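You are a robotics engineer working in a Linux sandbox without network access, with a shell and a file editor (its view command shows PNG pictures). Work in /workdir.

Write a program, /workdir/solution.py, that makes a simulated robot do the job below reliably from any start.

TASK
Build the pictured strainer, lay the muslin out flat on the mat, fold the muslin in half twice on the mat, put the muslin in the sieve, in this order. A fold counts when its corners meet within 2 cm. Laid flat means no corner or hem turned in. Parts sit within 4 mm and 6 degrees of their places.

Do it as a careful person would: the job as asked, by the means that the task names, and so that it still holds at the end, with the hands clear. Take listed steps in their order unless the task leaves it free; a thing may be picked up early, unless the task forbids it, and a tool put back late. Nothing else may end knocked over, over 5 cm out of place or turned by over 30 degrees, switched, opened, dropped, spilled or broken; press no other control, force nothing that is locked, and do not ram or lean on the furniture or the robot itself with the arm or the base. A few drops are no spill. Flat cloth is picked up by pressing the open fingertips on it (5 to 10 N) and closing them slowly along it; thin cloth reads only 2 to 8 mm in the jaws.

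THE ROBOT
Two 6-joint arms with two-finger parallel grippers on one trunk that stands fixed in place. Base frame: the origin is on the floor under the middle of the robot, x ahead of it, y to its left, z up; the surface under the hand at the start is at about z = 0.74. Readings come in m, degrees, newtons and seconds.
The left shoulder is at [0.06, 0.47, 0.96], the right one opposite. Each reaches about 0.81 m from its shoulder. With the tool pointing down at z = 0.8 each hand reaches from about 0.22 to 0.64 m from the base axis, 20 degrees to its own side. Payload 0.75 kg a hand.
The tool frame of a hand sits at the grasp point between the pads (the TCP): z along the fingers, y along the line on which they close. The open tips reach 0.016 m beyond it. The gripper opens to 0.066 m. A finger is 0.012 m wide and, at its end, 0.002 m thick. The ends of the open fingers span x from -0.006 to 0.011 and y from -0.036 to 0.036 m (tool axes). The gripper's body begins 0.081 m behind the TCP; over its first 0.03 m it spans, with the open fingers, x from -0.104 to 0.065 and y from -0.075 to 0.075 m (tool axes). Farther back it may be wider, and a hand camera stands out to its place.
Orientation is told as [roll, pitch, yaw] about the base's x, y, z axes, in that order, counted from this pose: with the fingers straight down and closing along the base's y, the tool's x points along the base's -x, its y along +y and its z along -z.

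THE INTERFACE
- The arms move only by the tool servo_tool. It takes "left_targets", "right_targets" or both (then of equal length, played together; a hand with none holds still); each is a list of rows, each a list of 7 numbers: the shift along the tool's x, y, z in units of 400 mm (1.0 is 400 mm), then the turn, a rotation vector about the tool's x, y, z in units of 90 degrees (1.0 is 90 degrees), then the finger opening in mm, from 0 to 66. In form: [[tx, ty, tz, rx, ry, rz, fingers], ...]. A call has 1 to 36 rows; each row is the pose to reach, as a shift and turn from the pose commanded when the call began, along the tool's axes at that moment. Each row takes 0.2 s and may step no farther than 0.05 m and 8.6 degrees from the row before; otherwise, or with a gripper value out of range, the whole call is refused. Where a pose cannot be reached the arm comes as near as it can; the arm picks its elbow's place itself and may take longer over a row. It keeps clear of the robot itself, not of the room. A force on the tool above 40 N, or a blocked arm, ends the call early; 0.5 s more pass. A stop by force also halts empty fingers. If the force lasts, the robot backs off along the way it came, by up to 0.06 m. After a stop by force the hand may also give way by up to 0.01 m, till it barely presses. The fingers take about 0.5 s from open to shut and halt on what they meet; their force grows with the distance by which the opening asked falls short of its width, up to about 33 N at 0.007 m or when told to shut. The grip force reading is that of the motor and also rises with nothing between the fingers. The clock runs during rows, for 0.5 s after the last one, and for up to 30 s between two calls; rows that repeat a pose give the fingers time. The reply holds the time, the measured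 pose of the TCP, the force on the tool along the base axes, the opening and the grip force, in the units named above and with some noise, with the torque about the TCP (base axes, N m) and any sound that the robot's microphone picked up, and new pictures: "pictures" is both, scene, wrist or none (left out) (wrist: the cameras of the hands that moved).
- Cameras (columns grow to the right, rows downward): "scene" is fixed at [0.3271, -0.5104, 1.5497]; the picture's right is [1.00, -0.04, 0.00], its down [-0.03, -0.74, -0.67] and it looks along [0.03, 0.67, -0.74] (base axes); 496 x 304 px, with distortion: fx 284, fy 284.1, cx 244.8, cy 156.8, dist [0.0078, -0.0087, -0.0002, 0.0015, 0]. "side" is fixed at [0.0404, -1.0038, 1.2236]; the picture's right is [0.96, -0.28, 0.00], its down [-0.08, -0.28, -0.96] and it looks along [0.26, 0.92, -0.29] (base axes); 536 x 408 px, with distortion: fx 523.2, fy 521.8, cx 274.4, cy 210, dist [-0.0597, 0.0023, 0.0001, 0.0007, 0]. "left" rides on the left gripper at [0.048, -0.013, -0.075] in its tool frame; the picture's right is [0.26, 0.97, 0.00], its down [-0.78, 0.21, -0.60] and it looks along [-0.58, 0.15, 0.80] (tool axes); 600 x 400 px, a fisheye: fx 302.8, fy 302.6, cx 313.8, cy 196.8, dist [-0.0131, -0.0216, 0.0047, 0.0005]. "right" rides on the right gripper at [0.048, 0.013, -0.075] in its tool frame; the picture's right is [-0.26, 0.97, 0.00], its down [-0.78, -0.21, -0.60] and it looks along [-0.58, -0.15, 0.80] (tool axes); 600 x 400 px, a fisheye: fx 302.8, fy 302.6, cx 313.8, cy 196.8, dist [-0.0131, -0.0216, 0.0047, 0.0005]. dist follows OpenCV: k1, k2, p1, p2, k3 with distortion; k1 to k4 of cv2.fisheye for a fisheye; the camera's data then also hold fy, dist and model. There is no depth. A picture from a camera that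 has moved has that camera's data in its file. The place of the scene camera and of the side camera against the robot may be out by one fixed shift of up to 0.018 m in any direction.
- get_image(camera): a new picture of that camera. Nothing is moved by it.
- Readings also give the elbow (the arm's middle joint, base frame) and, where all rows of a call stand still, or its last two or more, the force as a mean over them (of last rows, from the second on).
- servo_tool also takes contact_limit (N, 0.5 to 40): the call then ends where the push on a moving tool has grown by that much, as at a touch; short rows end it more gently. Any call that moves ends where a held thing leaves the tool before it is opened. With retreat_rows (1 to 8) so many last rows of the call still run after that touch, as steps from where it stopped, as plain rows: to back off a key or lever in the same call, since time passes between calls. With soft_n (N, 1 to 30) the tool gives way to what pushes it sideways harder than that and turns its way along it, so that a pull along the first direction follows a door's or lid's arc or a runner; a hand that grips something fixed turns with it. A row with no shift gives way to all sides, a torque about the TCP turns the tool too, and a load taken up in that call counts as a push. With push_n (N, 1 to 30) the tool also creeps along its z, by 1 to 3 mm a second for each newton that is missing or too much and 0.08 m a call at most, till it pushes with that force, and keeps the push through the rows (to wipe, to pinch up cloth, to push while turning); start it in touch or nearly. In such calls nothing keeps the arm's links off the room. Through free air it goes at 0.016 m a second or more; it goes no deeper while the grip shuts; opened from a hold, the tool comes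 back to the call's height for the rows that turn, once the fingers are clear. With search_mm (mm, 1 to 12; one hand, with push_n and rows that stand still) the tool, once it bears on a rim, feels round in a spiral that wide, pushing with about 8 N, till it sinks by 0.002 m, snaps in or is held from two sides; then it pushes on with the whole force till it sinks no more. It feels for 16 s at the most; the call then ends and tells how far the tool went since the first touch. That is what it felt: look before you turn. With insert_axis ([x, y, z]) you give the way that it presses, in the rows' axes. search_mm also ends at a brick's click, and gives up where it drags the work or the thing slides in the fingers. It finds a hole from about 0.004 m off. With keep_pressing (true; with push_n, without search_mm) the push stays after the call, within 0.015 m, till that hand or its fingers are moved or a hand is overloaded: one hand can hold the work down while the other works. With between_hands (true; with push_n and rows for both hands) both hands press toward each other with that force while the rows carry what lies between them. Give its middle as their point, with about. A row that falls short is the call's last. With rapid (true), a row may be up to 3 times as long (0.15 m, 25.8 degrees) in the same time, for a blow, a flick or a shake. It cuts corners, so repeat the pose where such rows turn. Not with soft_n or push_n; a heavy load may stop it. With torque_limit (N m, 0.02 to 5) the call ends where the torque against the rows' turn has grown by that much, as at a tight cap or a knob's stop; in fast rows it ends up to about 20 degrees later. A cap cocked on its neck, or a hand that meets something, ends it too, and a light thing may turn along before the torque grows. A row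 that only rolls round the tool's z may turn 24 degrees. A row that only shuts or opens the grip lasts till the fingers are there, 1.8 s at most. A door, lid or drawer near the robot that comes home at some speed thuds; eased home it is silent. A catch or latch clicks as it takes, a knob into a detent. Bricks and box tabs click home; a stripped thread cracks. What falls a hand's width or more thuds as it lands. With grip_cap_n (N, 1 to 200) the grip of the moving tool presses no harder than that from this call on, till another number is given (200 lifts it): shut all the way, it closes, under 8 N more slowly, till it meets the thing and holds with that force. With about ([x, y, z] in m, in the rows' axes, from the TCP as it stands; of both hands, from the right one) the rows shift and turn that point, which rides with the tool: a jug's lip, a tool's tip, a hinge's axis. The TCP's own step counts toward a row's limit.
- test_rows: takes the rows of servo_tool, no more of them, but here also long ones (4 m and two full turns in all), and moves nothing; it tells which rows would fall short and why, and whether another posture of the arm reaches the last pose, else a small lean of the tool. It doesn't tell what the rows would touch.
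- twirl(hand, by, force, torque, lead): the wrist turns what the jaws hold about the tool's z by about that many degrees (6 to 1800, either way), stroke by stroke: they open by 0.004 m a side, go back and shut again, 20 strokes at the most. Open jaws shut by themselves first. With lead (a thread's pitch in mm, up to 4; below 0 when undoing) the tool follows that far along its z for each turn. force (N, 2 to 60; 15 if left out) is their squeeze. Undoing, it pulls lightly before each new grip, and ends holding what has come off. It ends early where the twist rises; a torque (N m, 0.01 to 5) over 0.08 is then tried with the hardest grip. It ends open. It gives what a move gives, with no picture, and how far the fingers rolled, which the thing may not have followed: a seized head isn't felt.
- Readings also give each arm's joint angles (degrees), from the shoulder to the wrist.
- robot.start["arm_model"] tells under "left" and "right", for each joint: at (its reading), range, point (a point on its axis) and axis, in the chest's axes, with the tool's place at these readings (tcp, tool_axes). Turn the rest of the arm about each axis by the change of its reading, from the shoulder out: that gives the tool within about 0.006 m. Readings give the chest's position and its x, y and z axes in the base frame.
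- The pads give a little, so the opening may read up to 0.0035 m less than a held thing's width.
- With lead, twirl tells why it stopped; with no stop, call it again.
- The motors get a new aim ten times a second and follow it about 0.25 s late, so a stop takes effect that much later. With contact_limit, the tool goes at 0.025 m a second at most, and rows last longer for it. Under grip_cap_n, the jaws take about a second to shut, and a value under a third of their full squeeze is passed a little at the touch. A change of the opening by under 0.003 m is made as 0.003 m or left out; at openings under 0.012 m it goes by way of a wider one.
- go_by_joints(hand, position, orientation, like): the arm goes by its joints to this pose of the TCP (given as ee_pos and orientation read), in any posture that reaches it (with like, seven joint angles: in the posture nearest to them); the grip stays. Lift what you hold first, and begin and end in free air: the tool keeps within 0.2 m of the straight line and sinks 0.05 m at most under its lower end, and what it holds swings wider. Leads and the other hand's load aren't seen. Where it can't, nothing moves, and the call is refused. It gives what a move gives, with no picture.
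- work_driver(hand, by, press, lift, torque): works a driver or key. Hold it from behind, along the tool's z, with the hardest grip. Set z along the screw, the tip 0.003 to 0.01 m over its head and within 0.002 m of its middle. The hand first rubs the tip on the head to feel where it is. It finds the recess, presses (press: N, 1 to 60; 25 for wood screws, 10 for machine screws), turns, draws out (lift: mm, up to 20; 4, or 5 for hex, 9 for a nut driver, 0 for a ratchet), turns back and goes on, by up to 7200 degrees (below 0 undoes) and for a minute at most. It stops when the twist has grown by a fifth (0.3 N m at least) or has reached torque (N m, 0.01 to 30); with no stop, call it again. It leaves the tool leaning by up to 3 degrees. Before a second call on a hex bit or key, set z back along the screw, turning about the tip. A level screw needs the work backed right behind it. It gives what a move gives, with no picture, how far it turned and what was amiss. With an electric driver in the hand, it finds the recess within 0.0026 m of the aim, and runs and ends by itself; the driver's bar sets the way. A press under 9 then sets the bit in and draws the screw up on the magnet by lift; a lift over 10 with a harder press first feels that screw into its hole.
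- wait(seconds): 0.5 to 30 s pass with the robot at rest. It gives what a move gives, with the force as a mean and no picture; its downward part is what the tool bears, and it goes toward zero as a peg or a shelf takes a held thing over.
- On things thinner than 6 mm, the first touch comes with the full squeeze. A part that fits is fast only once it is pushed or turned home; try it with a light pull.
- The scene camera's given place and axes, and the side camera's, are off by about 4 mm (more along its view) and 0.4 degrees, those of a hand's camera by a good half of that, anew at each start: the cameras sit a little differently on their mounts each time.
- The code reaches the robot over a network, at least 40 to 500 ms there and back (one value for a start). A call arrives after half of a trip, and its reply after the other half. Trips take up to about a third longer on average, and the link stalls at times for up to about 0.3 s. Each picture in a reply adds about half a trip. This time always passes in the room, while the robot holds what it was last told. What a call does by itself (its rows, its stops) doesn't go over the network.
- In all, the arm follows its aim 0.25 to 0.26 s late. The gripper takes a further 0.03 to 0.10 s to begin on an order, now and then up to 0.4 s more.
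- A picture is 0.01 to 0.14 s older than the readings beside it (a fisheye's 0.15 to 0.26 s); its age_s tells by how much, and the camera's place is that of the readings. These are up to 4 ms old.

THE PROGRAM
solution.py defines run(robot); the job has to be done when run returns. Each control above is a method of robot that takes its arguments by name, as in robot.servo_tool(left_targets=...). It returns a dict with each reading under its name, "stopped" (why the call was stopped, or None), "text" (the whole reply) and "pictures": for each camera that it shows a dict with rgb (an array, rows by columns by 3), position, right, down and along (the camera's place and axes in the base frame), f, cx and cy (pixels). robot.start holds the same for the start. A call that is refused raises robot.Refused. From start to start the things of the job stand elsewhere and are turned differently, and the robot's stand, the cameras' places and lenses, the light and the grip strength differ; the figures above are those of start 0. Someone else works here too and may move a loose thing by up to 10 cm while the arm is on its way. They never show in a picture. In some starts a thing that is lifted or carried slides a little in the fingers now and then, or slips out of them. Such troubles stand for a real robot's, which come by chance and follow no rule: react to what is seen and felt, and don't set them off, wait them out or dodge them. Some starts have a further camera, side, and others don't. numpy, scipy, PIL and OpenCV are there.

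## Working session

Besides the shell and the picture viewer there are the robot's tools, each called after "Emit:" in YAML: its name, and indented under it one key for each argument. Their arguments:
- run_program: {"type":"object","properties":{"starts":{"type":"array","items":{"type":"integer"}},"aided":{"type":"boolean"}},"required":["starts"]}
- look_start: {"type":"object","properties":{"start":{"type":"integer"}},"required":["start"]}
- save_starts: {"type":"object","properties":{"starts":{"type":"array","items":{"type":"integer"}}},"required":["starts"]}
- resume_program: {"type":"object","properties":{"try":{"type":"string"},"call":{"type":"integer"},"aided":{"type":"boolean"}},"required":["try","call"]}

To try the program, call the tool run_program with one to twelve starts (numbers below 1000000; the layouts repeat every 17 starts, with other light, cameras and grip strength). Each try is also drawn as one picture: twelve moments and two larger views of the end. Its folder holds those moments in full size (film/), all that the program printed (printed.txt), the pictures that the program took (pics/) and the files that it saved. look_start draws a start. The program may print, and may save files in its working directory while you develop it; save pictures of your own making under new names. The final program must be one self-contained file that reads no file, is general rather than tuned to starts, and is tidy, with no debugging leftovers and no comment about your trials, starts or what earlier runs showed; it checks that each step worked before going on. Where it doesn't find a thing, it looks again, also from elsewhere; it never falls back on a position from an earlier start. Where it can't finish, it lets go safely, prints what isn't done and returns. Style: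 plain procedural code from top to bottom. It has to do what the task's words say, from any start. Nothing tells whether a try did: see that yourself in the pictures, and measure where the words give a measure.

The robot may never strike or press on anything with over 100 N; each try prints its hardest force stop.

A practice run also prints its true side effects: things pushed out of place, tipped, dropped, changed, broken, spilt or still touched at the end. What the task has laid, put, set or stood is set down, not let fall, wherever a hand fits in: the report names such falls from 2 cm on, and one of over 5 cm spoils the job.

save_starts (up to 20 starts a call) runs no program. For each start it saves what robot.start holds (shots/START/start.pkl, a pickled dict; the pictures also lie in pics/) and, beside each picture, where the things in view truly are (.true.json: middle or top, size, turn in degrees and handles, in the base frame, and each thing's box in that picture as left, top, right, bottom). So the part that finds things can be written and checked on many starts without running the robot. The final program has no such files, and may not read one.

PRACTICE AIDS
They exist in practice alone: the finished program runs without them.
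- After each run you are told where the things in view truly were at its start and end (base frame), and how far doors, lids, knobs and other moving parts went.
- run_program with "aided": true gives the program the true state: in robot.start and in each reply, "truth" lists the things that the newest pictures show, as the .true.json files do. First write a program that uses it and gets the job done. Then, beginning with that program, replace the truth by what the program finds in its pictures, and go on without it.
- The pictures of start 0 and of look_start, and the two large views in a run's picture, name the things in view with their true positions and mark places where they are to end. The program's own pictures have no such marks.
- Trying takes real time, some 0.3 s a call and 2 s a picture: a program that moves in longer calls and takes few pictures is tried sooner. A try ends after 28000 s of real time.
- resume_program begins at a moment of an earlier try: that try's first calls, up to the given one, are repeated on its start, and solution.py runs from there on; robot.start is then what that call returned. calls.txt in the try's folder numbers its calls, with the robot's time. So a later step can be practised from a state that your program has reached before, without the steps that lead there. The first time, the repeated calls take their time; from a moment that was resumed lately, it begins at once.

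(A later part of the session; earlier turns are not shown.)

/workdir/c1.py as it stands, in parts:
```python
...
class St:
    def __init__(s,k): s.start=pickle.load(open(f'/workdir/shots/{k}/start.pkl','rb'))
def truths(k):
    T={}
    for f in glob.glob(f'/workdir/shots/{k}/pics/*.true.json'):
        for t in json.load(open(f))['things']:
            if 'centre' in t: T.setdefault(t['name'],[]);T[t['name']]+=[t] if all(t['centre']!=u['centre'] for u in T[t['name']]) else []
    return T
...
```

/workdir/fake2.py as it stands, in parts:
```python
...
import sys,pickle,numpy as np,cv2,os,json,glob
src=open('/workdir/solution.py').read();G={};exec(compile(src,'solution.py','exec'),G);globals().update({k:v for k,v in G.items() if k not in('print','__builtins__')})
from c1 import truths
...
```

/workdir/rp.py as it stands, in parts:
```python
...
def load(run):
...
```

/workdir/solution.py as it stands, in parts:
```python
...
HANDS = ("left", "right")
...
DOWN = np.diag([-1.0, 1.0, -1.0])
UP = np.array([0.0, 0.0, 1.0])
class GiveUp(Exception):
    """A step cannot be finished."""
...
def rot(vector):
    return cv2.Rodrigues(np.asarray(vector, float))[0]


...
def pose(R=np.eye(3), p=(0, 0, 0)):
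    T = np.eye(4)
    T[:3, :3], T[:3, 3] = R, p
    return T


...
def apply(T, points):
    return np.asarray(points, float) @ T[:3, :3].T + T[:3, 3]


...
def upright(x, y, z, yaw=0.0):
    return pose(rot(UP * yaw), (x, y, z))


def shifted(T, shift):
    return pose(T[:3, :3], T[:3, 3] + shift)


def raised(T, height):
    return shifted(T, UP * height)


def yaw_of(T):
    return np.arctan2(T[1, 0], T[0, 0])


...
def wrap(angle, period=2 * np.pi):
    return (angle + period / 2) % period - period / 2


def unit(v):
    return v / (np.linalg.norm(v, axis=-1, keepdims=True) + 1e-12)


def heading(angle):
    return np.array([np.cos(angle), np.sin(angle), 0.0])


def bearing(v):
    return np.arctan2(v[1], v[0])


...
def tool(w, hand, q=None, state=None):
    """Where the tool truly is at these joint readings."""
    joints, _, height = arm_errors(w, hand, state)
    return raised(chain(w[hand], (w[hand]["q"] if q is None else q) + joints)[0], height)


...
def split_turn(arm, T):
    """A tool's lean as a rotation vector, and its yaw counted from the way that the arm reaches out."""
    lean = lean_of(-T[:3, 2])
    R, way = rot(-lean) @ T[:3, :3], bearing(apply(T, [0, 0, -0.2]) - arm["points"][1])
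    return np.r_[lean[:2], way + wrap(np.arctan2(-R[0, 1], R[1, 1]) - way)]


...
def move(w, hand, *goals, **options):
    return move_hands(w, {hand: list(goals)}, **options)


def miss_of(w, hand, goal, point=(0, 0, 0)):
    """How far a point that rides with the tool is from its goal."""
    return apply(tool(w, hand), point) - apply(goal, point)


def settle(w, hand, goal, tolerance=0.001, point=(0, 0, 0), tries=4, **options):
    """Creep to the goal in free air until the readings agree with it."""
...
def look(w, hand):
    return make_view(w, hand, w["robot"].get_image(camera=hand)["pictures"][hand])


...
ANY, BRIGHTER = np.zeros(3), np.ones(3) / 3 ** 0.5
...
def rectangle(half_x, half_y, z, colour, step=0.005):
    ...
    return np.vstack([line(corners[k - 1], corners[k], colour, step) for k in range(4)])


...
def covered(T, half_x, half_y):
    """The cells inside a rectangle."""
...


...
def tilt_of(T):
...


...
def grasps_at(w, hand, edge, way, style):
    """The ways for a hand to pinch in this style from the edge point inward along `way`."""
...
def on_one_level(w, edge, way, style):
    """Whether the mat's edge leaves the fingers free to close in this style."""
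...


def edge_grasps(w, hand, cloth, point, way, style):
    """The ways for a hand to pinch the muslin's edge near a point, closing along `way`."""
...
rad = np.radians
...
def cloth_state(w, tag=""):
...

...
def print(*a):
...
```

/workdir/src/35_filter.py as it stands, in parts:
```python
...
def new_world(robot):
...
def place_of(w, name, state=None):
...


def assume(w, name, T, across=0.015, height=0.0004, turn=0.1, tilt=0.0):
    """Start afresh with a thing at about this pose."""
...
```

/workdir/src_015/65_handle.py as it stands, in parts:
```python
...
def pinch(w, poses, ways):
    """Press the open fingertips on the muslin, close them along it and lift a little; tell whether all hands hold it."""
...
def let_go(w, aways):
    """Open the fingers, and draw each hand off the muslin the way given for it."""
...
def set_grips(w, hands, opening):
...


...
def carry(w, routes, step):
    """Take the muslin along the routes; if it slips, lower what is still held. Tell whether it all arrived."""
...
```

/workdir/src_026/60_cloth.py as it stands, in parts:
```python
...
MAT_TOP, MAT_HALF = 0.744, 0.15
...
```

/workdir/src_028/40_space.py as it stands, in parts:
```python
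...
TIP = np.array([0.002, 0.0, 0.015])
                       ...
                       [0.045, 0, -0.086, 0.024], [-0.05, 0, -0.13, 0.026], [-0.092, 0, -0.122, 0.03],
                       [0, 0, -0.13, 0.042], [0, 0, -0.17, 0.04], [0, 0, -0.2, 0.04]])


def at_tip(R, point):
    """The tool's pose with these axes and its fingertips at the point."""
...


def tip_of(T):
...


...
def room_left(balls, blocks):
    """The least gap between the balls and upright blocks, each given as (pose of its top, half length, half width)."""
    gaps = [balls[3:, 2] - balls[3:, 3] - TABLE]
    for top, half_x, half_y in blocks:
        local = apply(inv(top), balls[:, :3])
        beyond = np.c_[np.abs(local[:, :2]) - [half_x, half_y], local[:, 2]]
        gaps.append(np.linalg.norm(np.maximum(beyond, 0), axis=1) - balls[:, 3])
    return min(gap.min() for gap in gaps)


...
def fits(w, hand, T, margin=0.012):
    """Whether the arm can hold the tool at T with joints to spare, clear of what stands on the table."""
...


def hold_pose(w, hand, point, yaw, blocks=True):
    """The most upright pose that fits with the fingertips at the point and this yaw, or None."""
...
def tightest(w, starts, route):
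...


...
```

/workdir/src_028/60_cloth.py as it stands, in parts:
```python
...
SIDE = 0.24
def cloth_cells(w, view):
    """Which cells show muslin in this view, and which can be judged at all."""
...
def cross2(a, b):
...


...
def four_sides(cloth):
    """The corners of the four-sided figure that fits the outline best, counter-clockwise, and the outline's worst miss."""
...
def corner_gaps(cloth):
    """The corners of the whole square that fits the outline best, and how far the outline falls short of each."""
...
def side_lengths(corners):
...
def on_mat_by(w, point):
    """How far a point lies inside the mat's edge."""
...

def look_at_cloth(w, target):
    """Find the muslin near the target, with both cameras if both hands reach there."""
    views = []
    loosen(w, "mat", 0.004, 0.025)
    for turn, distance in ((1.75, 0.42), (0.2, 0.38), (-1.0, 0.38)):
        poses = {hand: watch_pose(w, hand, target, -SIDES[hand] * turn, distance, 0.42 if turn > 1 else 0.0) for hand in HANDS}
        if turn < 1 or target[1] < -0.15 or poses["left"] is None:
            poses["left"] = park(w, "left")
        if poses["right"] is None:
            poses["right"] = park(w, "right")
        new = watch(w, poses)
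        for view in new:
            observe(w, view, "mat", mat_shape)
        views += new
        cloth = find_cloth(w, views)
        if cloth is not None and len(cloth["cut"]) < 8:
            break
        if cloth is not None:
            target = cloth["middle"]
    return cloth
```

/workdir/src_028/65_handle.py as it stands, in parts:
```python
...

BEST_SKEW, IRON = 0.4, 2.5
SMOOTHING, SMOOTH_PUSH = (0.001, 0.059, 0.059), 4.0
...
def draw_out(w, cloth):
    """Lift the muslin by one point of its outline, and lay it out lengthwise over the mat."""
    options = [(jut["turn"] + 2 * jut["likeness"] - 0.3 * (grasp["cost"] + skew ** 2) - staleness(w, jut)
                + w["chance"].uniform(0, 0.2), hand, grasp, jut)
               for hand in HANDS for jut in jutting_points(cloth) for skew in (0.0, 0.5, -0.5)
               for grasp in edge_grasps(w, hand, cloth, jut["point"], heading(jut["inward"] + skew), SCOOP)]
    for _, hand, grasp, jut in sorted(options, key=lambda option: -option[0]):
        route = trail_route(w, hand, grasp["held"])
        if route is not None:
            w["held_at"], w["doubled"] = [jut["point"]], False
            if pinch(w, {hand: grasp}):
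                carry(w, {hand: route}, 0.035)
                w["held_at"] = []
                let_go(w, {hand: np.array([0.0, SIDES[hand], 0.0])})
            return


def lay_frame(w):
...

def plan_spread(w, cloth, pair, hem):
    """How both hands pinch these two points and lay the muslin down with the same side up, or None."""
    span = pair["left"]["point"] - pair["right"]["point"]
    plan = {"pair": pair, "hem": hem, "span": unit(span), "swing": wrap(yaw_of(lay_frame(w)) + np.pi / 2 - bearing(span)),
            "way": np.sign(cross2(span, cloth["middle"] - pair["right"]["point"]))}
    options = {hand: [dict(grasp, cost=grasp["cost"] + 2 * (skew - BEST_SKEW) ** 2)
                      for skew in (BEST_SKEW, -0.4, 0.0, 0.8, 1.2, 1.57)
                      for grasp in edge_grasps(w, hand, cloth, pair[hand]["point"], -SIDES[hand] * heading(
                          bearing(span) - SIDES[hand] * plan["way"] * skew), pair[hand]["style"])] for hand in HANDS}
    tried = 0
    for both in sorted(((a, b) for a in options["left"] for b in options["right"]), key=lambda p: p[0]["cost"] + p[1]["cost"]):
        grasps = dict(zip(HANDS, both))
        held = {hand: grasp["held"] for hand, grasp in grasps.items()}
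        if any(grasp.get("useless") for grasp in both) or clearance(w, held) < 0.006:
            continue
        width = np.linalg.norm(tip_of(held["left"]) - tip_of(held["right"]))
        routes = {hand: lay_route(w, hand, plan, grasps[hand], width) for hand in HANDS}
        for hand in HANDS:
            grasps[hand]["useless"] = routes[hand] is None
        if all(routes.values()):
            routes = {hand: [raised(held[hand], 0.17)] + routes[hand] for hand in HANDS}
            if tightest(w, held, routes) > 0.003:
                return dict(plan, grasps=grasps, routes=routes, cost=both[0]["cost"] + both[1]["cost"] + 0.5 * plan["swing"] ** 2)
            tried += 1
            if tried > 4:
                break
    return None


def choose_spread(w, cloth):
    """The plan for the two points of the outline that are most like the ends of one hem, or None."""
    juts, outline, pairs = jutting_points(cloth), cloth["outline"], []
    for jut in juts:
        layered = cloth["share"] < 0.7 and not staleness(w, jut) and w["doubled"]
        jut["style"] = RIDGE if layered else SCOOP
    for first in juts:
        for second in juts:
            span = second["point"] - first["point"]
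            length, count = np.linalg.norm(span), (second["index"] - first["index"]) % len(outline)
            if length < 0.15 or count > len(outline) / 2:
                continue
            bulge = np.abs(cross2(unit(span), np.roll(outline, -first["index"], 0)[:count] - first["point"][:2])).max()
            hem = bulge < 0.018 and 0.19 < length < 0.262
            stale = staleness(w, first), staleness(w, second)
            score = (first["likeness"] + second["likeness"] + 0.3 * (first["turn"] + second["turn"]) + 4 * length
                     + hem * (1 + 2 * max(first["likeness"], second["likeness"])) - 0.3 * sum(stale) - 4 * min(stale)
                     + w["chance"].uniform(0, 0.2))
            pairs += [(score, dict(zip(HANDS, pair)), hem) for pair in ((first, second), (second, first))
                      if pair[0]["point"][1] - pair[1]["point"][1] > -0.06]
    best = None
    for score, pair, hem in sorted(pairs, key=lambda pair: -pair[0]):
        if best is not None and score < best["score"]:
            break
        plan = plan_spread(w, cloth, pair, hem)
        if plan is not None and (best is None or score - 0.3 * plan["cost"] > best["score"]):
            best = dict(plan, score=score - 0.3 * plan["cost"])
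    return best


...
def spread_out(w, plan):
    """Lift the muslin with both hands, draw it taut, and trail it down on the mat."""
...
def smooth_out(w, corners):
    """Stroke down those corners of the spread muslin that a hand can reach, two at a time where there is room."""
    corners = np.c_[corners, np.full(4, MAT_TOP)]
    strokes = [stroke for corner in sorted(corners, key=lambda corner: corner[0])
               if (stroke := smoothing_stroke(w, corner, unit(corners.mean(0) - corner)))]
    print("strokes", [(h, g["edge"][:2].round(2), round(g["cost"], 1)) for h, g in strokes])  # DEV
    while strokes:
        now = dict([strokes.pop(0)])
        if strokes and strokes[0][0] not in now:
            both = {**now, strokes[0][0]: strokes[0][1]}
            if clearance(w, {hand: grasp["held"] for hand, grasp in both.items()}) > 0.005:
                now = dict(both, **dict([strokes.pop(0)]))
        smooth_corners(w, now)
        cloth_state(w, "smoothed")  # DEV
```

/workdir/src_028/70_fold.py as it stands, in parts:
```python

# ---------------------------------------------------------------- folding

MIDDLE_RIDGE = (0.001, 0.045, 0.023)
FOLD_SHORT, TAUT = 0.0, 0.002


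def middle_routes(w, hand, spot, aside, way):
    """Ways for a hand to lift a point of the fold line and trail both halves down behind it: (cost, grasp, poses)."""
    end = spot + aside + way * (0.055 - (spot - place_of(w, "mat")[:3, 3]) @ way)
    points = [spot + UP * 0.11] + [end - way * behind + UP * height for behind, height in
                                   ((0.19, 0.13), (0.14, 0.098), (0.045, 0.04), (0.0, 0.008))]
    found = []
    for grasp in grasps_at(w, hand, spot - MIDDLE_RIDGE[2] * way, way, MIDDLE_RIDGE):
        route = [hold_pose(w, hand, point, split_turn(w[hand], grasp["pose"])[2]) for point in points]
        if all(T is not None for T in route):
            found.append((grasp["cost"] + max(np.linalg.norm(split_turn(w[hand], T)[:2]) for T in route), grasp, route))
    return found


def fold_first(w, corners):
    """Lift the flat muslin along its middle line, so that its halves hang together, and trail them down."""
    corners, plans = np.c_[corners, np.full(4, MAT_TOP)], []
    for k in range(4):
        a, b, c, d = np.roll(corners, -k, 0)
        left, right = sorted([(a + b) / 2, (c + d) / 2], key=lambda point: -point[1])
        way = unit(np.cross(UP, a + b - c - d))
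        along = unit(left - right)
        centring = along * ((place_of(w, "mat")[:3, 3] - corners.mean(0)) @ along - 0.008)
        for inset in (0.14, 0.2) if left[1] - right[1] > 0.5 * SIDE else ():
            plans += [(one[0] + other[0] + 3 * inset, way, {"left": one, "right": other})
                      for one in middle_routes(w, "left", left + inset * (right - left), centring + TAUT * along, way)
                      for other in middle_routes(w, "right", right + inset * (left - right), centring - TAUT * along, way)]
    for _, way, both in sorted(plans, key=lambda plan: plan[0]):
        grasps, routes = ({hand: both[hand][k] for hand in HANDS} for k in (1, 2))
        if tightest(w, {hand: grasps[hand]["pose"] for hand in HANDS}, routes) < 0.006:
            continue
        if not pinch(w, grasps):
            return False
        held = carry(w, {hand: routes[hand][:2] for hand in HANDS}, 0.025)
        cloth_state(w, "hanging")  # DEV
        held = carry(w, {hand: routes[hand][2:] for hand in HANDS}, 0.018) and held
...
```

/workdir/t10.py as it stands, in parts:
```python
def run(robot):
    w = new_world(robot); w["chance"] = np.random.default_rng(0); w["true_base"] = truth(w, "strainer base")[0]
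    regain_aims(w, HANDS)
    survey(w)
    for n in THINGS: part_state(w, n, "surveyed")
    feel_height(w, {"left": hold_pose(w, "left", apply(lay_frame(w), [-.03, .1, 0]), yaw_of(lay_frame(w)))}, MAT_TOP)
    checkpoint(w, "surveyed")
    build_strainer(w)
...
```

```bash
cd /workdir; cat src/55_build.py; grep -n "def new_world" -A14 src/*.py; grep -n "def without_surroundings" -A22 src/*.py; grep -n "^def observe" -A32 src/35_filter.py | cut -c1-170; grep -n "^def " src/30_vision.py src/35_filter.py src/45_map.py src/50_things.py | cut -d: -f3-
```

```text
# ---------------------------------------------------------------- building the strainer

HELD_DOUBT = spread([0.0015, 0.001, 0.002], np.radians([2.0, 2.0, 1.5]))
SLIPS = [np.r_[0, 0, slide, np.radians(turn), 0] for slide in (0.0, 0.006, 0.012)
         for turn in ((0, 0), (5, 0), (-5, 0), (11, 0), (-11, 0), (0, 6), (0, -6), (0, 13), (0, -13))]

# Where the fingertips meet on a part (how far out and down, how far they lean in, at how many places round it),
# how wide it is there, and how far the fingers open (mm). The hopper is taken across its lip and the plate's edge.
GRIPS = {"dish": {"out": 0.0375, "down": 0.01, "lean": 0.0, "places": 12, "width": 0.003, "open": 26.0},
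         "can": {"out": 0.0265, "down": 0.018, "lean": 0.0, "places": 12, "width": 0.003, "open": 26.0},
         "hopper": {"out": 0.1043, "down": 0.0032, "lean": 0.28, "places": 2, "width": 0.0306, "open": 46.0},
         "sieve": {"out": 0.0835, "down": 0.02, "lean": 0.0, "places": 4, "width": 0.009, "open": 30.0},
         **dict.fromkeys(POSTS, {"width": 0.018, "open": 38.0})}


def grasps_of(w, name):
    """The left tool's poses that grip a part where it stands, each with a cost."""
    place, grip = place_of(w, name), GRIPS[name]
    if name in POSTS:
        way = outward(w, "left", place[:3, 3]) - yaw_of(place)
        return [(place @ pose(R, -UP * 0.011 - R @ [0.003, 0, 0]), 4 * lean) for lean in (0.0, 0.12, 0.24, 0.36)
                for R in (tool_axes(way + turn, -lean) for turn in np.arange(-1.2, 1.3, 0.3))]
    return [(place @ at_tip(rot(heading(angle + np.pi / 2) * grip["lean"]) @ tool_axes(angle + flip),
                            grip["out"] * heading(angle) - UP * grip["down"]), -10 * (place[2, :3] @ heading(angle)) * grip["out"])
            for angle in np.arange(grip["places"]) * 2 * np.pi / grip["places"] for flip in (-np.pi / 2, np.pi / 2)]


def finger_room(w, T, opening):
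    """The least gap between the open fingers and what stands there."""
    tips = [[0.003, side * (opening / 2000 + out), z, radius] for side in (-1, 1)
            for out, z, radius in ((0.0, 0.008, 0.008), (0.004, -0.01, 0.013), (0.008, -0.035, 0.018))]
    return room_left(np.c_[apply(T, np.array(tips)[:, :3]), np.array(tips)[:, 3]], w["blocks"].values())


def seat_of(w, job, turn):
    """Where a part belongs, turned by this much."""
    return place_of(w, job["on"]) @ upright(*job["at"], turn)


def choose_grasp(w, job):
    """The grip (the tool's pose in the part's frame) and the turn of the seat that suit both ends of the way."""
    name, options = job["part"], []
    place, period = place_of(w, name), THINGS[name]["period"]
    unturned = wrap(yaw_of(place) - yaw_of(place_of(w, job["on"])))
    for T, cost in grasps_of(w, name):
        if not (fits(w, "left", T, 0.002) and fits(w, "left", raised(T, 0.035), 0.002)):
            continue
        for turn in np.arange(-np.pi, np.pi, period) if period else unturned + np.array([0.0, 0.7, -0.7]):
            goal = seat_of(w, job, turn) @ inv(place) @ T
            ends = [split_turn(w["left"], end)[2] - outward(w, "left", end[:3, 3]) for end in (T, goal)]
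            if fits(w, "left", goal, 0.002) and fits(w, "left", raised(goal, 0.04), 0.002):
                room = min(finger_room(w, T, GRIPS[name]["open"]), room_left(arm_balls(w, "left", T), w["blocks"].values()), 0.02)
                near = max(0.26 - np.linalg.norm(goal[:2, 3] - w["left"]["points"][1][:2]), 0)
                options.append((cost - 60 * room + 8 * near + 0.1 * (ends[0] ** 2 + ends[1] ** 2) + abs(wrap(turn - unturned))
                                + 2 * (abs(ends[1] - ends[0]) > 2) + w["chance"].uniform(0, 0.1), inv(place) @ T, turn))
    if not options:
        raise GiveUp("no way to grip the " + name)
    return min(options, key=lambda option: option[0])[1:]


def last_view(w):
    pictures = w["reply"]["pictures"]
    return make_view(w, "left", pictures["left"]) if "left" in pictures else look(w, "left")


def take(w, name, grip):
    """Grip a part; give its pose in the tool's frame, or None if it was not there."""
    over = raised(place_of(w, name) @ grip, 0.03 + max(THINGS[name]["above"] - tip_of(grip)[2] - 0.015, 0))
    start = tool(w, "left")
    height = max(start[2, 3], over[2, 3] + 0.03)
    travel(w, {"left": within_reach(w["left"], raised(over, min(height - over[2, 3], 0.06)))}, {"left": [over]},
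           grip=GRIPS[name]["open"], learn=True, pictures="wrist")
    loosen(w, name, 0.001, 0.005)
    if not spot(w, last_view(w), name, share=0.48):
        return None
    w["blocks"].pop(name)
    goal = place_of(w, name) @ grip
    move(w, "left", raised(goal, over[2, 3] - goal[2, 3] - 0.012), goal, step=0.012, learn=True)
    settle(w, "left", goal, 0.0012, TIP, 2)
    print("at grasp", miss_of(w, "left", goal, TIP) * 1e3, w["left"]["force"])  # DEV
    held = inv(tool(w, "left")) @ place_of(w, name)
    if np.linalg.norm(miss_of(w, "left", goal, TIP)) < 0.005:
        set_grips(w, ["left"], 0.0)
        print("gripped", w["left"]["opening"], w["reply"]["left_grasp_force"])  # DEV
        if holds(w, name):
            return held
    release(w, name)
    return None


def holds(w, name):
    """Whether the opening is what the part's wall or shaft gives."""
    width = GRIPS[name]["width"]
    return max(width - 0.0045, 0.0002) < w["left"]["opening"] < width + 0.004


def release(w, name):
    """Open the fingers and lift them clear."""
    T = tool(w, "left")
    set_grips(w, ["left"], min(GRIPS[name]["open"], 1000 * w["left"]["opening"] + 16))
    for _ in range(3):
        if move(w, "left", raised(T, 0.03), within_reach(w["left"], raised(T, 0.06)), step=0.02):
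            break
    regain_aims(w, ["left"])


def pose_in_hand(w, view, name, gripped):
    """Fit the held part's pose in the tool's frame, trying slides and tilts if it is not as it was gripped."""
    shape, to_camera, options = THINGS[name]["shape"], inv(mount(w, "left")), [(0.0, gripped)]
    for slip in SLIPS:
        held = pose(p=TIP / 2) @ from6(slip) @ pose(p=-TIP / 2) @ gripped
        doubt = motions(held) @ HELD_DOUBT @ motions(held).T
        fit = fit_outline(view, to_camera @ held, shape, doubt, reaches_for(view, to_camera @ held, doubt, shape))
        if fit["share"] > (0.7 if slip.any() else 0.45) and fit["hits"] > 15:
            options.append((fit["share"] * fit["hits"] / (1.4 if slip.any() else 1.0), inv(to_camera) @ fit["pose"]))
        if not slip.any(): first = fit  # DEV
        if fit["share"] > (0.9 if slip.any() else 0.75):
            break
    print("in hand", name, first["hits"], round(first["share"], 2), round(max(o[0] for o in options), 1), (to6(max(options, key=lambda option: option[0])[1] @ inv(gripped)) * [1e3, 1e3, 1e3, 57.3, 57.3, 57.3]).round(1), w["left"]["opening"])  # DEV
    return max(options, key=lambda option: option[0])[1]


def footprint(name, place, step=0.01):
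    return apply(place, rectangle(*THINGS[name]["half"], 0, ANY, step)[:, :3])


def way_over(w, name, start, seat):
    """The part's poses that lift it clear of the others and bring it over its seat."""
    thing = THINGS[name]
    lifted = raised(start, (0.07 if name == "hopper" else 0.025) + max(thing["half"]) * np.sin(tilt_of(start)))
    taller = [block for block in w["blocks"].values() if block[0][2, 3] > lifted[2, 3] - thing["below"]]
    asides = [shifted(levelled(lifted), 0.02 * (k > 0) * heading(k * np.pi / 4)) for k in range(9)]
    aside = max(asides, key=lambda T: min([0.02] + [beyond_block(block, footprint(name, T)).min() for block in taller]))
    swept = np.vstack([footprint(name, between(aside, seat, share)) for share in np.linspace(0, 1, 25)])
    tops = [block[0][2, 3] for block in w["blocks"].values() if beyond_block(block, swept).min() < 0.02]
    height = max(max(tops + [TABLE]) + 0.016 + thing["below"], lifted[2, 3], seat[2, 3] + 0.025)
    return [lifted, raised(aside, min(0.01, height - aside[2, 3])), *(raised(T, height - T[2, 3]) for T in (aside, seat))]


def hide_held(w, view, name, held):
    thing = THINGS[name]
    half_x, half_y = thing["half"]
    plan = np.array([[x, y, 0] for x in (-half_x, half_x) for y in (-half_y, half_y)])
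    plan = plan if thing["period"] else circle([0, 0, 0], 1.05 * half_x, ANY, 10)[:, :3]
    lowest = plan * (0.1 if name == "hopper" else 1) - UP * thing["below"]
    hide(view, apply(inv(mount(w, "left")) @ held, np.vstack([plan + UP * thing["above"], lowest])))


def aim_afresh(w, job, gripped):
    """From the last picture, measure the part in the hand and what it goes on; give the part's pose in the tool's frame."""
    view = last_view(w)
    held = pose_in_hand(w, view, job["part"], gripped)
    hide_held(w, view, job["part"], held)
    loosen(w, job["on"], 0.001, 0.003)
    job["seen"] = bool(spot(w, view, job["on"], share=0.55, hits=20))
    return held


def lower_in(w, job, goal, foot):
    """Lower the part from just above its seat until it rests; tell whether it sank in."""
    entry = raised(goal, job["depth"] + 0.005)
    move(w, "left", entry, step=0.006, learn=True)
    settle(w, "left", entry, 0.0006, foot)
    print("at entry", miss_of(w, "left", entry, foot) * 1e3, w["left"]["force"])  # DEV
    free = w["left"]["force"][2]
    for height in (job["depth"] / 2 - 0.001, -0.002) if job["depth"] else (-0.001,):
        move(w, "left", raised(goal, height), step=0.003)
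        print("lowered", round(height * 1e3), miss_of(w, "left", goal, foot) * 1e3, w["left"]["force"])  # DEV
        if height > 0 and (w["left"]["force"][2] > free + 5 or miss_of(w, "left", goal, foot)[2] > height + 0.0035):
            return False
    return miss_of(w, "left", goal, foot)[2] < max(job["depth"] / 2, 0.004)


def move_holding(w, name, *goals, **options):
    """Move the held part; tell whether it is still in the hand."""
    for _ in range(3):
        if move(w, "left", *goals, **options) or not holds(w, name):
            break
        regain_aims(w, ["left"])
        goals = goals[-2:]
    return holds(w, name)


def bring(w, job, gripped, turn):
    """Carry the held part to its seat and set it down; tell whether it stayed in the hand all the way."""
    name = job["part"]
    route = [within_reach(w["left"], T @ inv(gripped)) for T in way_over(w, name, tool(w, "left") @ gripped, seat_of(w, job, turn))]
    if not (move_holding(w, name, route[0], step=0.01) and move_holding(w, name, *route[1:], step=0.03, pictures="wrist")):
        return False
    part_state(w, name, "over", gripped)  # DEV
    held = aim_afresh(w, job, gripped)
    part_state(w, name, "measured", held)  # DEV
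    for attempt in range(6):
        near = raised(seat_of(w, job, turn) @ inv(held), job["depth"] + 0.011)
        if not move_holding(w, name, near, step=0.015, learn=True, pictures="wrist"):
            return False
        held = aim_afresh(w, job, gripped)
        part_state(w, name, "near", held)  # DEV
        goal = shifted(seat_of(w, job, turn) @ inv(held), 0.0015 * (attempt > 1) * heading(1.6 * attempt))
        if lower_in(w, job, goal, apply(held, [0, 0, -0.1 if name in POSTS else 0])) or not job["depth"]:
            break
        regain_aims(w, ["left"])
    if not holds(w, name):
        return False
    assume(w, name, upright(*(tool(w, "left") @ held)[:3, 3], yaw_of(seat_of(w, job, turn))), 0.002, 0.003, 0.02, 0.03)
    release(w, name)
    return True


def sits(w, job):
    """Whether a picture shows the part in its seat."""
    name, thing = job["part"], THINGS[job["part"]]
    note_block(w, name)
    middle = place_of(w, "base")[:3, 3] + UP * (place_of(w, name)[2, 3] - THINGS["base"]["top"] - 0.02)
    turn = split_turn(w["left"], tool(w, "left"))[2] - outward(w, "left", middle)
    seen = False
    for own in ([turn] if thing["period"] else [None, turn]) + [turn - np.sign(turn) * 1.2]:
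        view = look(w, "left") if own is None else view_of(w, middle, own, 0.3 if thing["period"] else 0.24, 0.5)
        loosen(w, job["on"], 0.001, 0.003)
        spot(w, view, job["on"], share=0.55)
        if spot(w, view, name, share=0.55):
            seen, off = True, inv(seat_of(w, job, 0.0)) @ place_of(w, name)
            print("off seat", name, off[:3, 3] * 1e3, np.degrees([wrap(yaw_of(off), thing["period"] or 7), tilt_of(off)]))  # DEV
            part_state(w, name, "set")  # DEV
            if (np.linalg.norm(off[:2, 3]) < 0.0032 and abs(off[2, 3]) < 0.003 and tilt_of(off) < (0.03 if thing["period"] else 0.07)
                    and (not thing["period"] or abs(wrap(yaw_of(off), thing["period"])) < 0.07)):
                return True
    if not seen:
        find_again(w, name)
    return False


def fit_part(w, job):
    """Pick a part up, set it in its seat and check it, several times if need be."""
    name = job["part"]
    for _ in range(5):
        w["blocks"].pop(name, None)
        grip, turn = choose_grasp(w, job)
        note_block(w, name)
        print("PART", name, np.degrees(turn).round(), np.degrees(split_turn(w["left"], place_of(w, name) @ grip)).round(), grip[:3, 3])  # DEV
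        gripped = take(w, name, grip)
        if gripped is not None and bring(w, job, gripped, turn):
            if sits(w, job):
                return
            continue
        if gripped is not None:
            assume(w, name, upright(*(tool(w, "left") @ gripped)[:2, 3], THINGS[name]["below"] + TABLE + 0.006))
        regain_aims(w, ["left"])
        rise(w, ["left"], 0.04)
        find_again(w, name)
    raise GiveUp("the %s does not sit in its place" % name)


def build_strainer(w):
    """Fit the parts in the leaflet's order; a job tells the part, what it goes on and where, and how deep it sinks in."""
    fit_part(w, {"part": "dish", "on": "base", "at": (0, 0, 0.012), "depth": 0.012})
    dish = apply(inv(place_of(w, "base")), place_of(w, "dish")[:3, 3])
    fit_part(w, {"part": "can", "on": "base", "at": (dish[0] / 2, dish[1] / 2, 0.044), "depth": 0.0})
    posts = sorted(POSTS, key=lambda name: place_of(w, name)[0, 3])
    holes = sorted(HOLES, key=lambda hole: apply(place_of(w, "base"), hole)[:2] @ [1.0, 0.1])
    for name, hole in zip(posts, holes):
        fit_part(w, {"part": name, "on": "base", "at": hole + UP * 0.1, "depth": 0.011})
    fit_part(w, {"part": "hopper", "on": "base", "at": (0, 0, 0.104), "depth": 0.011})
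    fit_part(w, {"part": "sieve", "on": "hopper", "at": (0, 0, 0.034), "depth": 0.008})
src/35_filter.py:10:def new_world(robot):
src/35_filter.py-11-    start = robot.start
src/35_filter.py-12-    w = {"robot": robot, "state": np.zeros(26), "doubt": spread(ARM_DOUBT, ARM_DOUBT), "slots": {}, "blocks": {}}
src/35_filter.py-13-    for hand in HANDS:
src/35_filter.py-14-        w[hand] = new_arm(start, hand)
src/35_filter.py-15-    take_readings(w, start)
src/35_filter.py-16-    for hand in HANDS:
src/35_filter.py-17-        picture = start["pictures"][hand]
src/35_filter.py-18-        left, _, right = np.linalg.svd(np.c_[picture["right"], picture["down"], picture["along"]])
src/35_filter.py-19-        w[hand]["mount"] = inv(w[hand]["read"]) @ pose(left @ right, picture["position"])
src/35_filter.py-20-        w[hand]["aim"] = w[hand]["read"]
src/35_filter.py-21-    return w
src/35_filter.py-22-
src/35_filter.py-23-
src/35_filter.py-24-def slot_of(w, name):
src/45_map.py:41:def without_surroundings(w, view, above=TABLE, spared=None):
src/45_map.py-42-    """A copy of the view with the other arm masked, and what stands higher than `above`."""
src/45_map.py-43-    view = dict(view, free=view["free"].copy(), camera=camera_pose(w, view))
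src/45_map.py-44-    to_camera = inv(view["camera"])
src/45_map.py-45-    for *middle, radius in view["other arm"]:
src/45_map.py-46-        hide(view, apply(to_camera, middle + 1.4 * radius * np.vstack([np.eye(3), -np.eye(3)])))
src/45_map.py-47-    for name, (top, half_x, half_y) in w["blocks"].items():
src/45_map.py-48-        if name != spared and top[2, 3] > above:
src/45_map.py-49-            corners = [[x, y, z] for x in (-half_x, half_x) for y in (-half_y, half_y) for z in (0, above - top[2, 3])]
src/45_map.py-50-            hide(view, apply(to_camera @ top, corners))
src/45_map.py-51-    return view
94:def observe(w, view, name, shape, seen_at=None, share=0.62, hits=25):
95-    """Fit a thing where it is expected in the view, or roughly seen, and learn from it; give the fit if it was there."""
96-    guess, J, scatter = linearise(w, view, name, w["state"])
97-    doubt = J @ w["doubt"] @ J.T + scatter
98-    guess = guess if seen_at is None else inv(view["camera"]) @ seen_at
99-    fit = fit_outline(view, guess, shape, doubt, reaches_for(view, guess, doubt, shape))
100-    good = fit["share"] >= share and fit["hits"] >= hits and absorb(w, view, name, fit)
101-    w["last_fit"] = fit  # DEV
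102-    if not w.get("quiet"): print("observe", name, view["hand"], good, fit["hits"], round(fit["share"], 2), round(fit.get("surprise", -1), 1), w["state"][slot_of(w, na
103-    return fit if good else None
def project(view, points):
def pixels(view, points):
def sight_lines(view, uv):
def sample(image, uv, how=cv2.INTER_LINEAR):
def disc(radius):
def hide(view, points, margin=3):
def mount(w, hand, state=None):
def camera_pose(w, view, state=None):
def make_view(w, hand, picture):
def look(w, hand):
def line(a, b, colour, step=0.005):
def circle(middle, radius, colour, count=24):
def facing(outline, eye):
def rectangle(half_x, half_y, z, colour, step=0.005):
def silhouette(top, height, eye):
def flanks(radius, low, high, eye, colour, step=0.003):
def find_edges(view, T, outline, reach):
def fit_outline(view, guess, shape, doubt, reaches):
def new_world(robot):
def slot_of(w, name):
def place_of(w, name, state=None):
def assume(w, name, T, across=0.015, height=0.0004, turn=0.1, tilt=0.0):
def loosen(w, name, across, turn, height=0.0, tilt=0.0):
def linearise(w, view, name, state):
def motions(T):
def reaches_for(view, T, doubt, shape):
def absorb(w, view, name, fit):
def observe(w, view, name, shape, seen_at=None, share=0.62, hits=25):
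def overhead(view, z):
def covered(T, half_x, half_y):
def tidy(mask, opening=2, closing=2):
def patches(mask):
def without_surroundings(w, view, above=TABLE, spared=None):
def mat_shape(eye):
def base_shape(eye):
def dish_shape(_):
def can_shape(_):
def post_shape(eye):
def hopper_shape(eye):
def sieve_shape(eye):
def described(shape, half, top, above, below, period, tint, leeway, rim=1.0):
def tints(colour):
def likeness(view, colour, thing):
def stencil(thing, yaw, step):
def match_tint(view, thing, z):
def peaks(scores, places, least, apart, count, log=[]):
def match_posts(views, z):
```

```bash
cd /workdir; cp -r src src_028b; python3 - <<'EOF'
import re
def sub(path, a, b, n=1):
    s=open(path).read(); assert s.count(a)>=1, (path,a); open(path,'w').write(s.replace(a,b) if n==0 else s.replace(a,b,n))
sub('src/40_space.py','''[0, 0, -0.2, 0.04]])
''','''[0, 0, -0.2, 0.04]])
PLATFORM = (upright(-0.122, 0.0, 0.84), 0.3, 0.6)
''')
sub('src/40_space.py','for top, half_x, half_y in blocks:','for top, half_x, half_y in [*blocks, PLATFORM]:')
sub('src/35_filter.py','''"slots": {}, "blocks": {}}''','''"slots": {}, "blocks": {},
         "chance": np.random.default_rng(0), "held_at": [], "doubled": False}''')
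# flatten: flip
sub('src/65_handle.py','''def plan_spread(w, cloth, pair, hem):
    """How both hands pinch these two points and lay the muslin down with the same side up, or None."""''','''def plan_spread(w, cloth, pair, hem, flip):
    """How both hands pinch these two points and lay the muslin down, the same side up unless `flip`; or None."""''')
sub('src/65_handle.py','''"way": np.sign(cross2(span, cloth["middle"] - pair["right"]["point"]))}
    options = {hand: [dict(grasp, cost=grasp["cost"] + 2 * (skew - BEST_SKEW) ** 2)
                      for skew in (BEST_SKEW, -0.4, 0.0, 0.8, 1.2, 1.57)''','''"way": np.sign(cross2(span, cloth["middle"] - pair["right"]["point"])) * (-1 if flip else 1)}
    skews = (0.0, 0.3, -0.3) if flip else (0.4, -0.4, 0.0, 0.8, 1.2, 1.57)
    options = {hand: [dict(grasp, cost=grasp["cost"] + 2 * (skew - skews[0]) ** 2) for skew in skews''')
sub('src/65_handle.py','def choose_spread(w, cloth):','def choose_spread(w, cloth, flip):')
sub('src/65_handle.py','plan = plan_spread(w, cloth, pair, hem)','plan = plan_spread(w, cloth, pair, hem, flip)')
sub('src/65_handle.py','BEST_SKEW, IRON = 0.4, 2.5','IRON = 2.5')
sub('src/65_handle.py','''[(h, g["edge"][:2].round(2), round(g["cost"], 1)) for h, g in strokes]''','''[(h, g["pose"][:2, 3].round(2), round(g["cost"], 1)) for h, g in strokes]''')
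open('src/65_handle.py','a').write('''

def lay_flat(w, cloth):
    """Work on the muslin until it lies flat on the mat, and give its outline."""
    smoothed = False
    for _ in range(24):
        corners, gaps = corner_gaps(cloth)
        spread_wide = cloth["share"] > 0.94 and gaps.max() < 0.03
        on_mat = min(on_mat_by(w, corner) for corner in corners) > -0.004
        if smoothed and on_mat and has_folds(cloth, 0):
            return cloth
        if spread_wide and on_mat and not smoothed:
            smooth_out(w, corners)
            smoothed, w["held_at"] = True, []
        else:
            plan = None
            if cloth["middle"][1] > place_of(w, "mat")[1, 3] - 0.2:
                plan = smoothed and choose_spread(w, cloth, True) or choose_spread(w, cloth, False)
            if plan: print("plan", round(plan["score"], 1), plan["hem"], plan["way"], "flip" * smoothed)  # DEV
            if plan:
                spread_out(w, plan)
            else:
                draw_out(w, cloth)
            smoothed = False
        cloth = search_cloth(w)
    raise GiveUp("the muslin does not lie flat")
''')
sub('src/60_cloth.py','''def look_at_cloth(w, target):''','''def has_folds(cloth, count):
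    """Whether the outline is that of the muslin lying flat, or truly folded in half once or twice."""
    corners, miss = four_sides(cloth)
    sides = np.sort(side_lengths(corners))
    if count == 0:
        return cloth["share"] > 0.98 and corner_gaps(cloth)[1].max() < 0.007 and sides[0] > SIDE - 0.01
    over = sides - (SIDE / 2, SIDE / 2, SIDE / count, SIDE / count)
    return miss < 0.012 and over.min() > -0.016 and over.max() < 0.016


def look_at_cloth(w, target):''')
open('src/60_cloth.py','a').write('''

def search_cloth(w):
    """Find the muslin: on the mat or where the hands last left it, else anywhere on the free part of the table."""
    mat = place_of(w, "mat")[:3, 3]
    beside = [np.r_[x, y, MAT_TOP] for x, y in ((0.52, -0.22), (0.34, -0.26), (0.46, -0.46), (0.6, 0.02))]
    first = [mat] if w["on_mat"] else []
    for target in first + beside + [mat]:
        cloth = look_at_cloth(w, target)
        if cloth is not None:
            w["on_mat"] = on_mat_by(w, cloth["middle"]) > -0.04
            print("seen", round(cloth["share"], 3), four_sides(cloth)[1], side_lengths(four_sides(cloth)[0]), "gaps", (corner_gaps(cloth)[1] * 1e3).round(), len(cloth["cut"])); cloth_state(w, "seen")  # DEV
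            return cloth
    raise GiveUp("cannot find the muslin")
''')
sub('src/35_filter.py','"doubled": False}','"doubled": False, "on_mat": False}')
sub('src/65_handle.py','''                w["held_at"] = []
                let_go''','''                w["held_at"], w["on_mat"] = [], True
                let_go''')
s=open('src/70_fold.py').read()
open('src/70_fold.py','w').write('''

# ---------------------------------------------------------------- folding

MIDDLE_RIDGE, END_SCOOP, CORNER_SCOOP = (0.001, 0.045, 0.023), (-0.008, 0.035, 0.035), (-0.008, 0.028, 0.028)
TAUT, FOLD_SHORT, TIP_BACK = 0.002, 0.006, 0.87


def turning_route(w, hand, grasp, start, goal):
    """Poses that turn the edge pinched at `start` over onto `goal`, ending with the fingers pointing back; or None."""
    way, first, route = grasp["way"], tip_of(grasp["held"]), []
    span = goal - start - (2 * (first - start) @ way + FOLD_SHORT) * way
    for share in np.linspace(0.1, 1.0, 10):
        height = 0.012 * share + 0.38 * (span @ way) * np.sin(np.pi * share)
        back = rot(np.cross(UP, way) * TIP_BACK * np.clip(2 * share - 0.7, 0.0, 1.0))
        route.append(at_tip(back @ grasp["held"][:3, :3], first + span * (1 - np.cos(np.pi * share)) / 2 + UP * height))
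    return route if all(fits(w, hand, T, 0.003) for T in route[::-1]) else None


def end_turns(w, start, goal, way, style):
    """The ways to scoop up an end of the doubled muslin at `start` and turn it over: (cost, hand, grasp)."""
    return [(grasp["cost"], hand, grasp) for hand in HANDS if on_one_level(w, start, way, style)
            for grasp in grasps_at(w, hand, start, way, style) if turning_route(w, hand, grasp, start, goal)]


def strip_places(w):
    """Places on the mat for the doubled muslin, with x along it, from which a hand can fold it again with room to spare."""
    mat = place_of(w, "mat")[:3, 3]
    for angle in np.radians([30, 40, 20, 50, 10, 60, 0, 70]):
        for nearer in (0.008, 0.0, -0.008):
            place = upright(*(mat - nearer * heading(angle)), angle)
            ends = [apply(place, [[0.12 + more, aside, 0], [more - 0.12, aside, 0]]) for more, aside in ((0.008, -0.02), (-0.008, 0.02))]
            if (min(on_mat_by(w, corner) for corner in apply(place, rectangle(0.12, 0.06, 0, ANY, 0.06)[:, :3])) > 0.004
                    and all(end_turns(w, start, goal, -heading(angle), END_SCOOP) for start, goal in ends)):
                yield place
                break


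def middle_routes(w, hand, spot, middle, way, swing, end):
    """Ways for a hand to lift a point of the fold line, swing round, and trail both halves down: (cost, grasp, poses)."""
    trail, spoke = rot(UP * swing) @ way, (spot - middle) * (1 + TAUT / np.linalg.norm(spot - middle))
    over = end - 0.19 * trail
    stages = [(middle + (over - middle) * share + UP * height, share) for share, height in ((0, 0.12), (1 / 3, 0.13), (2 / 3, 0.13))]
    stages += [(end - behind * trail + UP * height, 1.0) for behind, height in ((0.19, 0.13), (0.14, 0.098), (0.045, 0.04), (0.0, 0.008))]
    found = []
    for grasp in grasps_at(w, hand, spot - MIDDLE_RIDGE[2] * way, way, MIDDLE_RIDGE):
        yaw, route = split_turn(w[hand], grasp["pose"])[2], []
        for point, share in stages:
            T = hold_pose(w, hand, point + rot(UP * swing * share) @ spoke, yaw + swing * share)
            if T is None or abs(split_turn(w[hand], T)[2] - yaw - swing * share) > 1:
                break
            route.append(T)
        else:
            found.append((grasp["cost"] + max(tilt_of(T @ pose(DOWN)) for T in route), grasp, route))
    return found


def plan_first_fold(w, corners, place):
    """Both hands' grasps and routes that leave the doubled muslin at this place, and the way it is trailed; or None."""
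    middles, plans = (corners + np.roll(corners, -1, 0)) / 2, []
    for left, right in zip(middles, np.roll(middles, 2, 0)):
        swing = wrap(yaw_of(place) - bearing(left - right))
        for side in (1, -1) if abs(swing) < 1.7 else ():
            way, end = side * unit(np.cross(UP, left - right)), apply(place, [0.0, side * 0.055, 0.0])
            for inset in (0.14, 0.2):
                options = [middle_routes(w, hand, own + inset * (other - own), middles.mean(0), way, swing, end)
                           for hand, own, other in (("left", left, right), ("right", right, left))]
                plans += [(one[0] + other[0] + 3 * inset + 0.2 * abs(swing), side * place[:3, 1], {"left": one, "right": other})
                          for one in options[0] for other in options[1]]
    for _, trail, both in sorted(plans, key=lambda plan: plan[0]):
        grasps, routes = ({hand: both[hand][k] for hand in HANDS} for k in (1, 2))
        if tightest(w, {hand: grasps[hand]["pose"] for hand in HANDS}, routes) > 0.006:
            print("fold plan", round(_, 2), np.degrees(yaw_of(place)).round(), trail, [np.degrees(split_turn(w[h], T)).round() for h in HANDS for T in (grasps[h]["pose"], routes[h][-1])])  # DEV
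            return grasps, routes, trail
    return None


def corners_of(cloth):
    return np.c_[four_sides(cloth)[0], np.full(4, MAT_TOP)]


def fold_first(w, cloth):
    """Lift the flat muslin along its middle line, so that its halves hang together, and trail them down."""
    plan = next(filter(None, (plan_first_fold(w, corners_of(cloth), place) for place in strip_places(w))), None)
    if plan is None:
        return
    grasps, routes, w["closed_side"] = plan
    w["_way"] = grasps["left"]["way"]  # DEV
    if pinch(w, grasps):
        carry(w, {hand: routes[hand][:4] for hand in HANDS}, 0.025)
        cloth_state(w, "hanging")  # DEV
        carry(w, {hand: routes[hand][4:] for hand in HANDS}, 0.018)
        cloth_state(w, "down")  # DEV
        w["held_at"], w["doubled"] = [tip_of(tool(w, hand)) for hand in HANDS], True
        let_go(w, dict.fromkeys(HANDS, w["closed_side"]), 0.024)


def layer_left(w, hand, edge, way):
    """Whether the hand's camera still sees muslin lying where the edge was lifted from."""
    cloth, seen = cloth_cells(w, look(w, hand))
    zone = seen & covered(upright(*(edge + 0.014 * way), bearing(way)), 0.009, 0.04)
    print("zone", zone.sum(), (cloth & zone).sum())  # DEV
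    return (cloth & zone).sum() > 0.2 * zone.sum()


def fold_second(w, cloth):
    """Scoop up both layers at one end of the doubled muslin, and turn them over onto the other end."""
    corners, plans = corners_of(cloth), []
    for a, b, c, d in (np.roll(corners, -k, 0) for k in range(4)):
        share = 0.5 - 0.08 * np.sign((b - a) @ w["closed_side"])
        start, goal = a + share * (b - a), d + share * (c - d)
        if np.linalg.norm(goal - start) > 0.8 * SIDE:
            plans += [(*turn, start, goal) for turn in end_turns(w, start, goal, unit(goal - start), END_SCOOP)]
    if not plans:
        return
    _, hand, grasp, start, goal = min(plans, key=lambda plan: plan[0])
    grasps, way = {hand: grasp}, grasp["way"]
    print("end turn", hand, start, goal, np.degrees(split_turn(w[hand], grasp["pose"])).round())  # DEV
    if not pinch(w, grasps):
        return
    route = turning_route(w, hand, grasps[hand], start, goal) or turning_route(w, hand, grasp, start, goal)
    held = carry(w, {hand: route[:3]}, 0.014)
    cloth_state(w, "lifted")  # DEV
    if not held or layer_left(w, hand, start, way):
        carry(w, {hand: route[1::-1] + [shifted(grasps[hand]["held"], 0.003 * UP - 0.002 * way)]}, 0.014)
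        let_go(w, {hand: -way}, 0.036, IRON, {hand: raised(grasps[hand]["held"], 0.003)})
        return
    carry(w, {hand: route[3:]}, 0.014)
    settle(w, hand, route[-1], 0.002, TIP, 1)
    print("turned", miss_of(w, hand, route[-1], TIP) * 1e3, tip_of(route[-1]), w[hand]["opening"]); cloth_state(w, "down")  # DEV
    w["held_at"], w["closed_corner"] = [], w["closed_side"] - way
    set_grips(w, [hand], 12.0)
    drawn_back = shifted(route[-1], 0.03 * way + 0.012 * UP)
    drawn_back = drawn_back if fits(w, hand, drawn_back, 0.0) else route[-1] @ pose(p=-0.03 * UP)
    move(w, hand, drawn_back, raised(drawn_back, 0.06), step=0.014, grip=12.0)


def fold_muslin(w):
    """Lay the muslin out and fold it twice, starting over whenever a fold is not true; give its outline."""
    cloth = search_cloth(w)
    for _ in range(5):
        cloth = lay_flat(w, cloth)
        for count, fold in enumerate((fold_first, fold_second)):
            for _ in range(5):
                if has_folds(cloth, count):
                    fold(w, cloth)
                    cloth = search_cloth(w)
            if not has_folds(cloth, count + 1):
                break
        else:
            return cloth
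    raise GiveUp("the muslin's corners do not meet")


def sieve_route(w, grasp):
    """The left hand's poses that take the hanging muslin over the sieve and trail it in, and the way it trails; or None."""
    sieve, routes = place_of(w, "sieve"), []
    floor, first_yaw = sieve[:3, 3] - UP * 0.03, split_turn(w["left"], grasp["held"])[2]
    for way in (heading(yaw_of(sieve) + (k + 0.5) * np.pi / 2) for k in range(4)):
        yaw = first_yaw + wrap(bearing(way) - bearing(-grasp["way"]))
        points = [floor + way * ahead + UP * height for ahead, height in
                  ((-0.095, 0.205), (-0.095, 0.18), (-0.075, 0.14), (-0.02, 0.092), (0.035, 0.04), (0.06, 0.01))]
        route = [hold_pose(w, "left", np.r_[tip_of(grasp["held"])[:2], points[0][2]], first_yaw)]
        route += [hold_pose(w, "left", point, yaw, blocks=False) for point in points]
        if all(T is not None for T in route) and all(abs(split_turn(w["left"], T)[2] - yaw) < 1 for T in route[1:]):
            routes.append((abs(yaw - first_yaw) + 4 * tilt_of(route[-1] @ pose(DOWN)), route, way))
    return min(routes, key=lambda option: option[0])[1:] if routes else None


def put_in_sieve(w, cloth):
    """Scoop up the folded muslin by its closed corner and lay it in the sieve; tell whether it arrived."""
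    corners = corners_of(cloth)
    corner = max(corners, key=lambda corner: corner @ w["closed_corner"])
    inward = unit(corners.mean(0) - corner)
    for grasp in sorted(edge_grasps(w, "left", cloth, corner + 0.005 * inward, inward, CORNER_SCOOP), key=lambda grasp: grasp["cost"]):
        plan = sieve_route(w, grasp)
        if plan is not None and pinch(w, {"left": grasp}):
            route, way = plan
            held = carry(w, {"left": route[:1]}, 0.025) and carry(w, {"left": route[1:2]}, 0.025)
            cloth_state(w, "hanging")  # DEV
            held = held and carry(w, {"left": route[2:]}, 0.012)
            cloth_state(w, "down")  # DEV
            set_grips(w, ["left"], 14.0)
            drawn_back = shifted(tool(w, "left"), 0.012 * way + 0.012 * UP)
            move(w, "left", drawn_back, raised(drawn_back, 0.1), grip=14.0, step=0.014)
            return held
    return False
''')
EOF
cat > f1.py <<'EOF'
"""feasibility of the fold plans on all layouts"""
import sys,time,pickle,numpy as np,os
os.system('./mk t10.py')
G={};exec(compile(open('solution.py').read(),'solution.py','exec'),G);globals().update({k:v for k,v in G.items() if k not in('print','__builtins__')})
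from c1 import truths
np.set_printoptions(precision=3,suppress=True,linewidth=200)
class R: pass
for k in map(int,sys.argv[1:]):
    r=R();r.start=pickle.load(open(f'shots/{k}/start.pkl','rb'));T=truths(k);w=new_world(r);mat,base=T['mat'][0],T['strainer base'][0]
    assume(w,"mat",upright(*mat["centre"][:2],.744,wrap(rad(mat["yaw"]),np.pi/2)))
    w["blocks"]["stand"]=(upright(*base["centre"][:2],.868,rad(base["yaw"])),.122,.096);w["blocks"]["sieve"]=(upright(*base["centre"][:2],.894,rad(base["yaw"])),.088,.088)
    assume(w,"sieve",upright(*base["centre"][:2],.894,rad(base["yaw"])))
    t=time.time();P=list(strip_places(w));t1=time.time()-t
    c=apply(lay_frame(w),[[-.12,-.125,0],[.12,-.125,0],[.12,.115,0],[-.12,.115,0]]);G['_OUT'].clear();t=time.time()
    for p in P:
        if plan_first_fold(w,c,p): break
    print(k,round(mat['yaw']),[int(round(np.degrees(yaw_of(p)))) for p in P],'%.1f %.1f'%(t1,time.time()-t),G['_OUT'][-1][22:].replace('array','').replace(' ','') if G['_OUT'] else None)
EOF
python3 f1.py $(seq 0 16)
```

```text
0 -74 [20, 10] 0.6 2.3 None
1 -87 [30, 20] 0.5 0.5 1.5430.0[0.5-0.866-0.][([1.,-10.,3.]),([-7.,-7.,30.]),([0.,-0.,183.]),([0.,-0.,210.])]
2 -109 [30, 20, 10] 0.4 1.3 None
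3 -97 [30, 20, 10] 0.5 2.3 None
4 -101 [30, 20, 10] 0.4 1.7 None
5 -77 [] 0.5 0.0 None
6 -89 [30] 0.5 0.5 1.5430.0[0.5-0.866-0.][([0.,-5.,1.]),([-7.,-7.,30.]),([0.,-0.,181.]),([0.,-0.,210.])]
7 -88 [30, 20, 10, 0] 0.3 2.6 None
8 -83 [] 0.3 0.0 None
9 -97 [30, 20, 10] 0.3 1.8 None
10 -101 [] 0.4 0.0 None
11 -88 [30, 20, 10] 0.3 2.2 None
12 -70 [30, 20, 10] 0.4 0.6 1.9730.0[0.5-0.866-0.][([5.,-14.,20.]),([-10.,-11.,30.]),([0.,-0.,200.]),([0.,-0.,210.])]
13 -98 [30, 20] 0.5 1.5 None
14 -69 [30, 20, 10] 0.6 0.5 1.8230.0[0.5-0.866-0.][([5.,-14.,21.]),([-11.,-11.,30.]),([0.,-0.,201.]),([0.,-0.,210.])]
15 -83 [30, 20, 10] 0.6 2.6 None
16 -97 [30, 20, 10] 0.4 0.6 2.230.0[0.5-0.866-0.][([-2.,-20.,-7.]),([-10.,-11.,30.]),([-2.,-15.,173.]),([0.,-0.,210.])]
```

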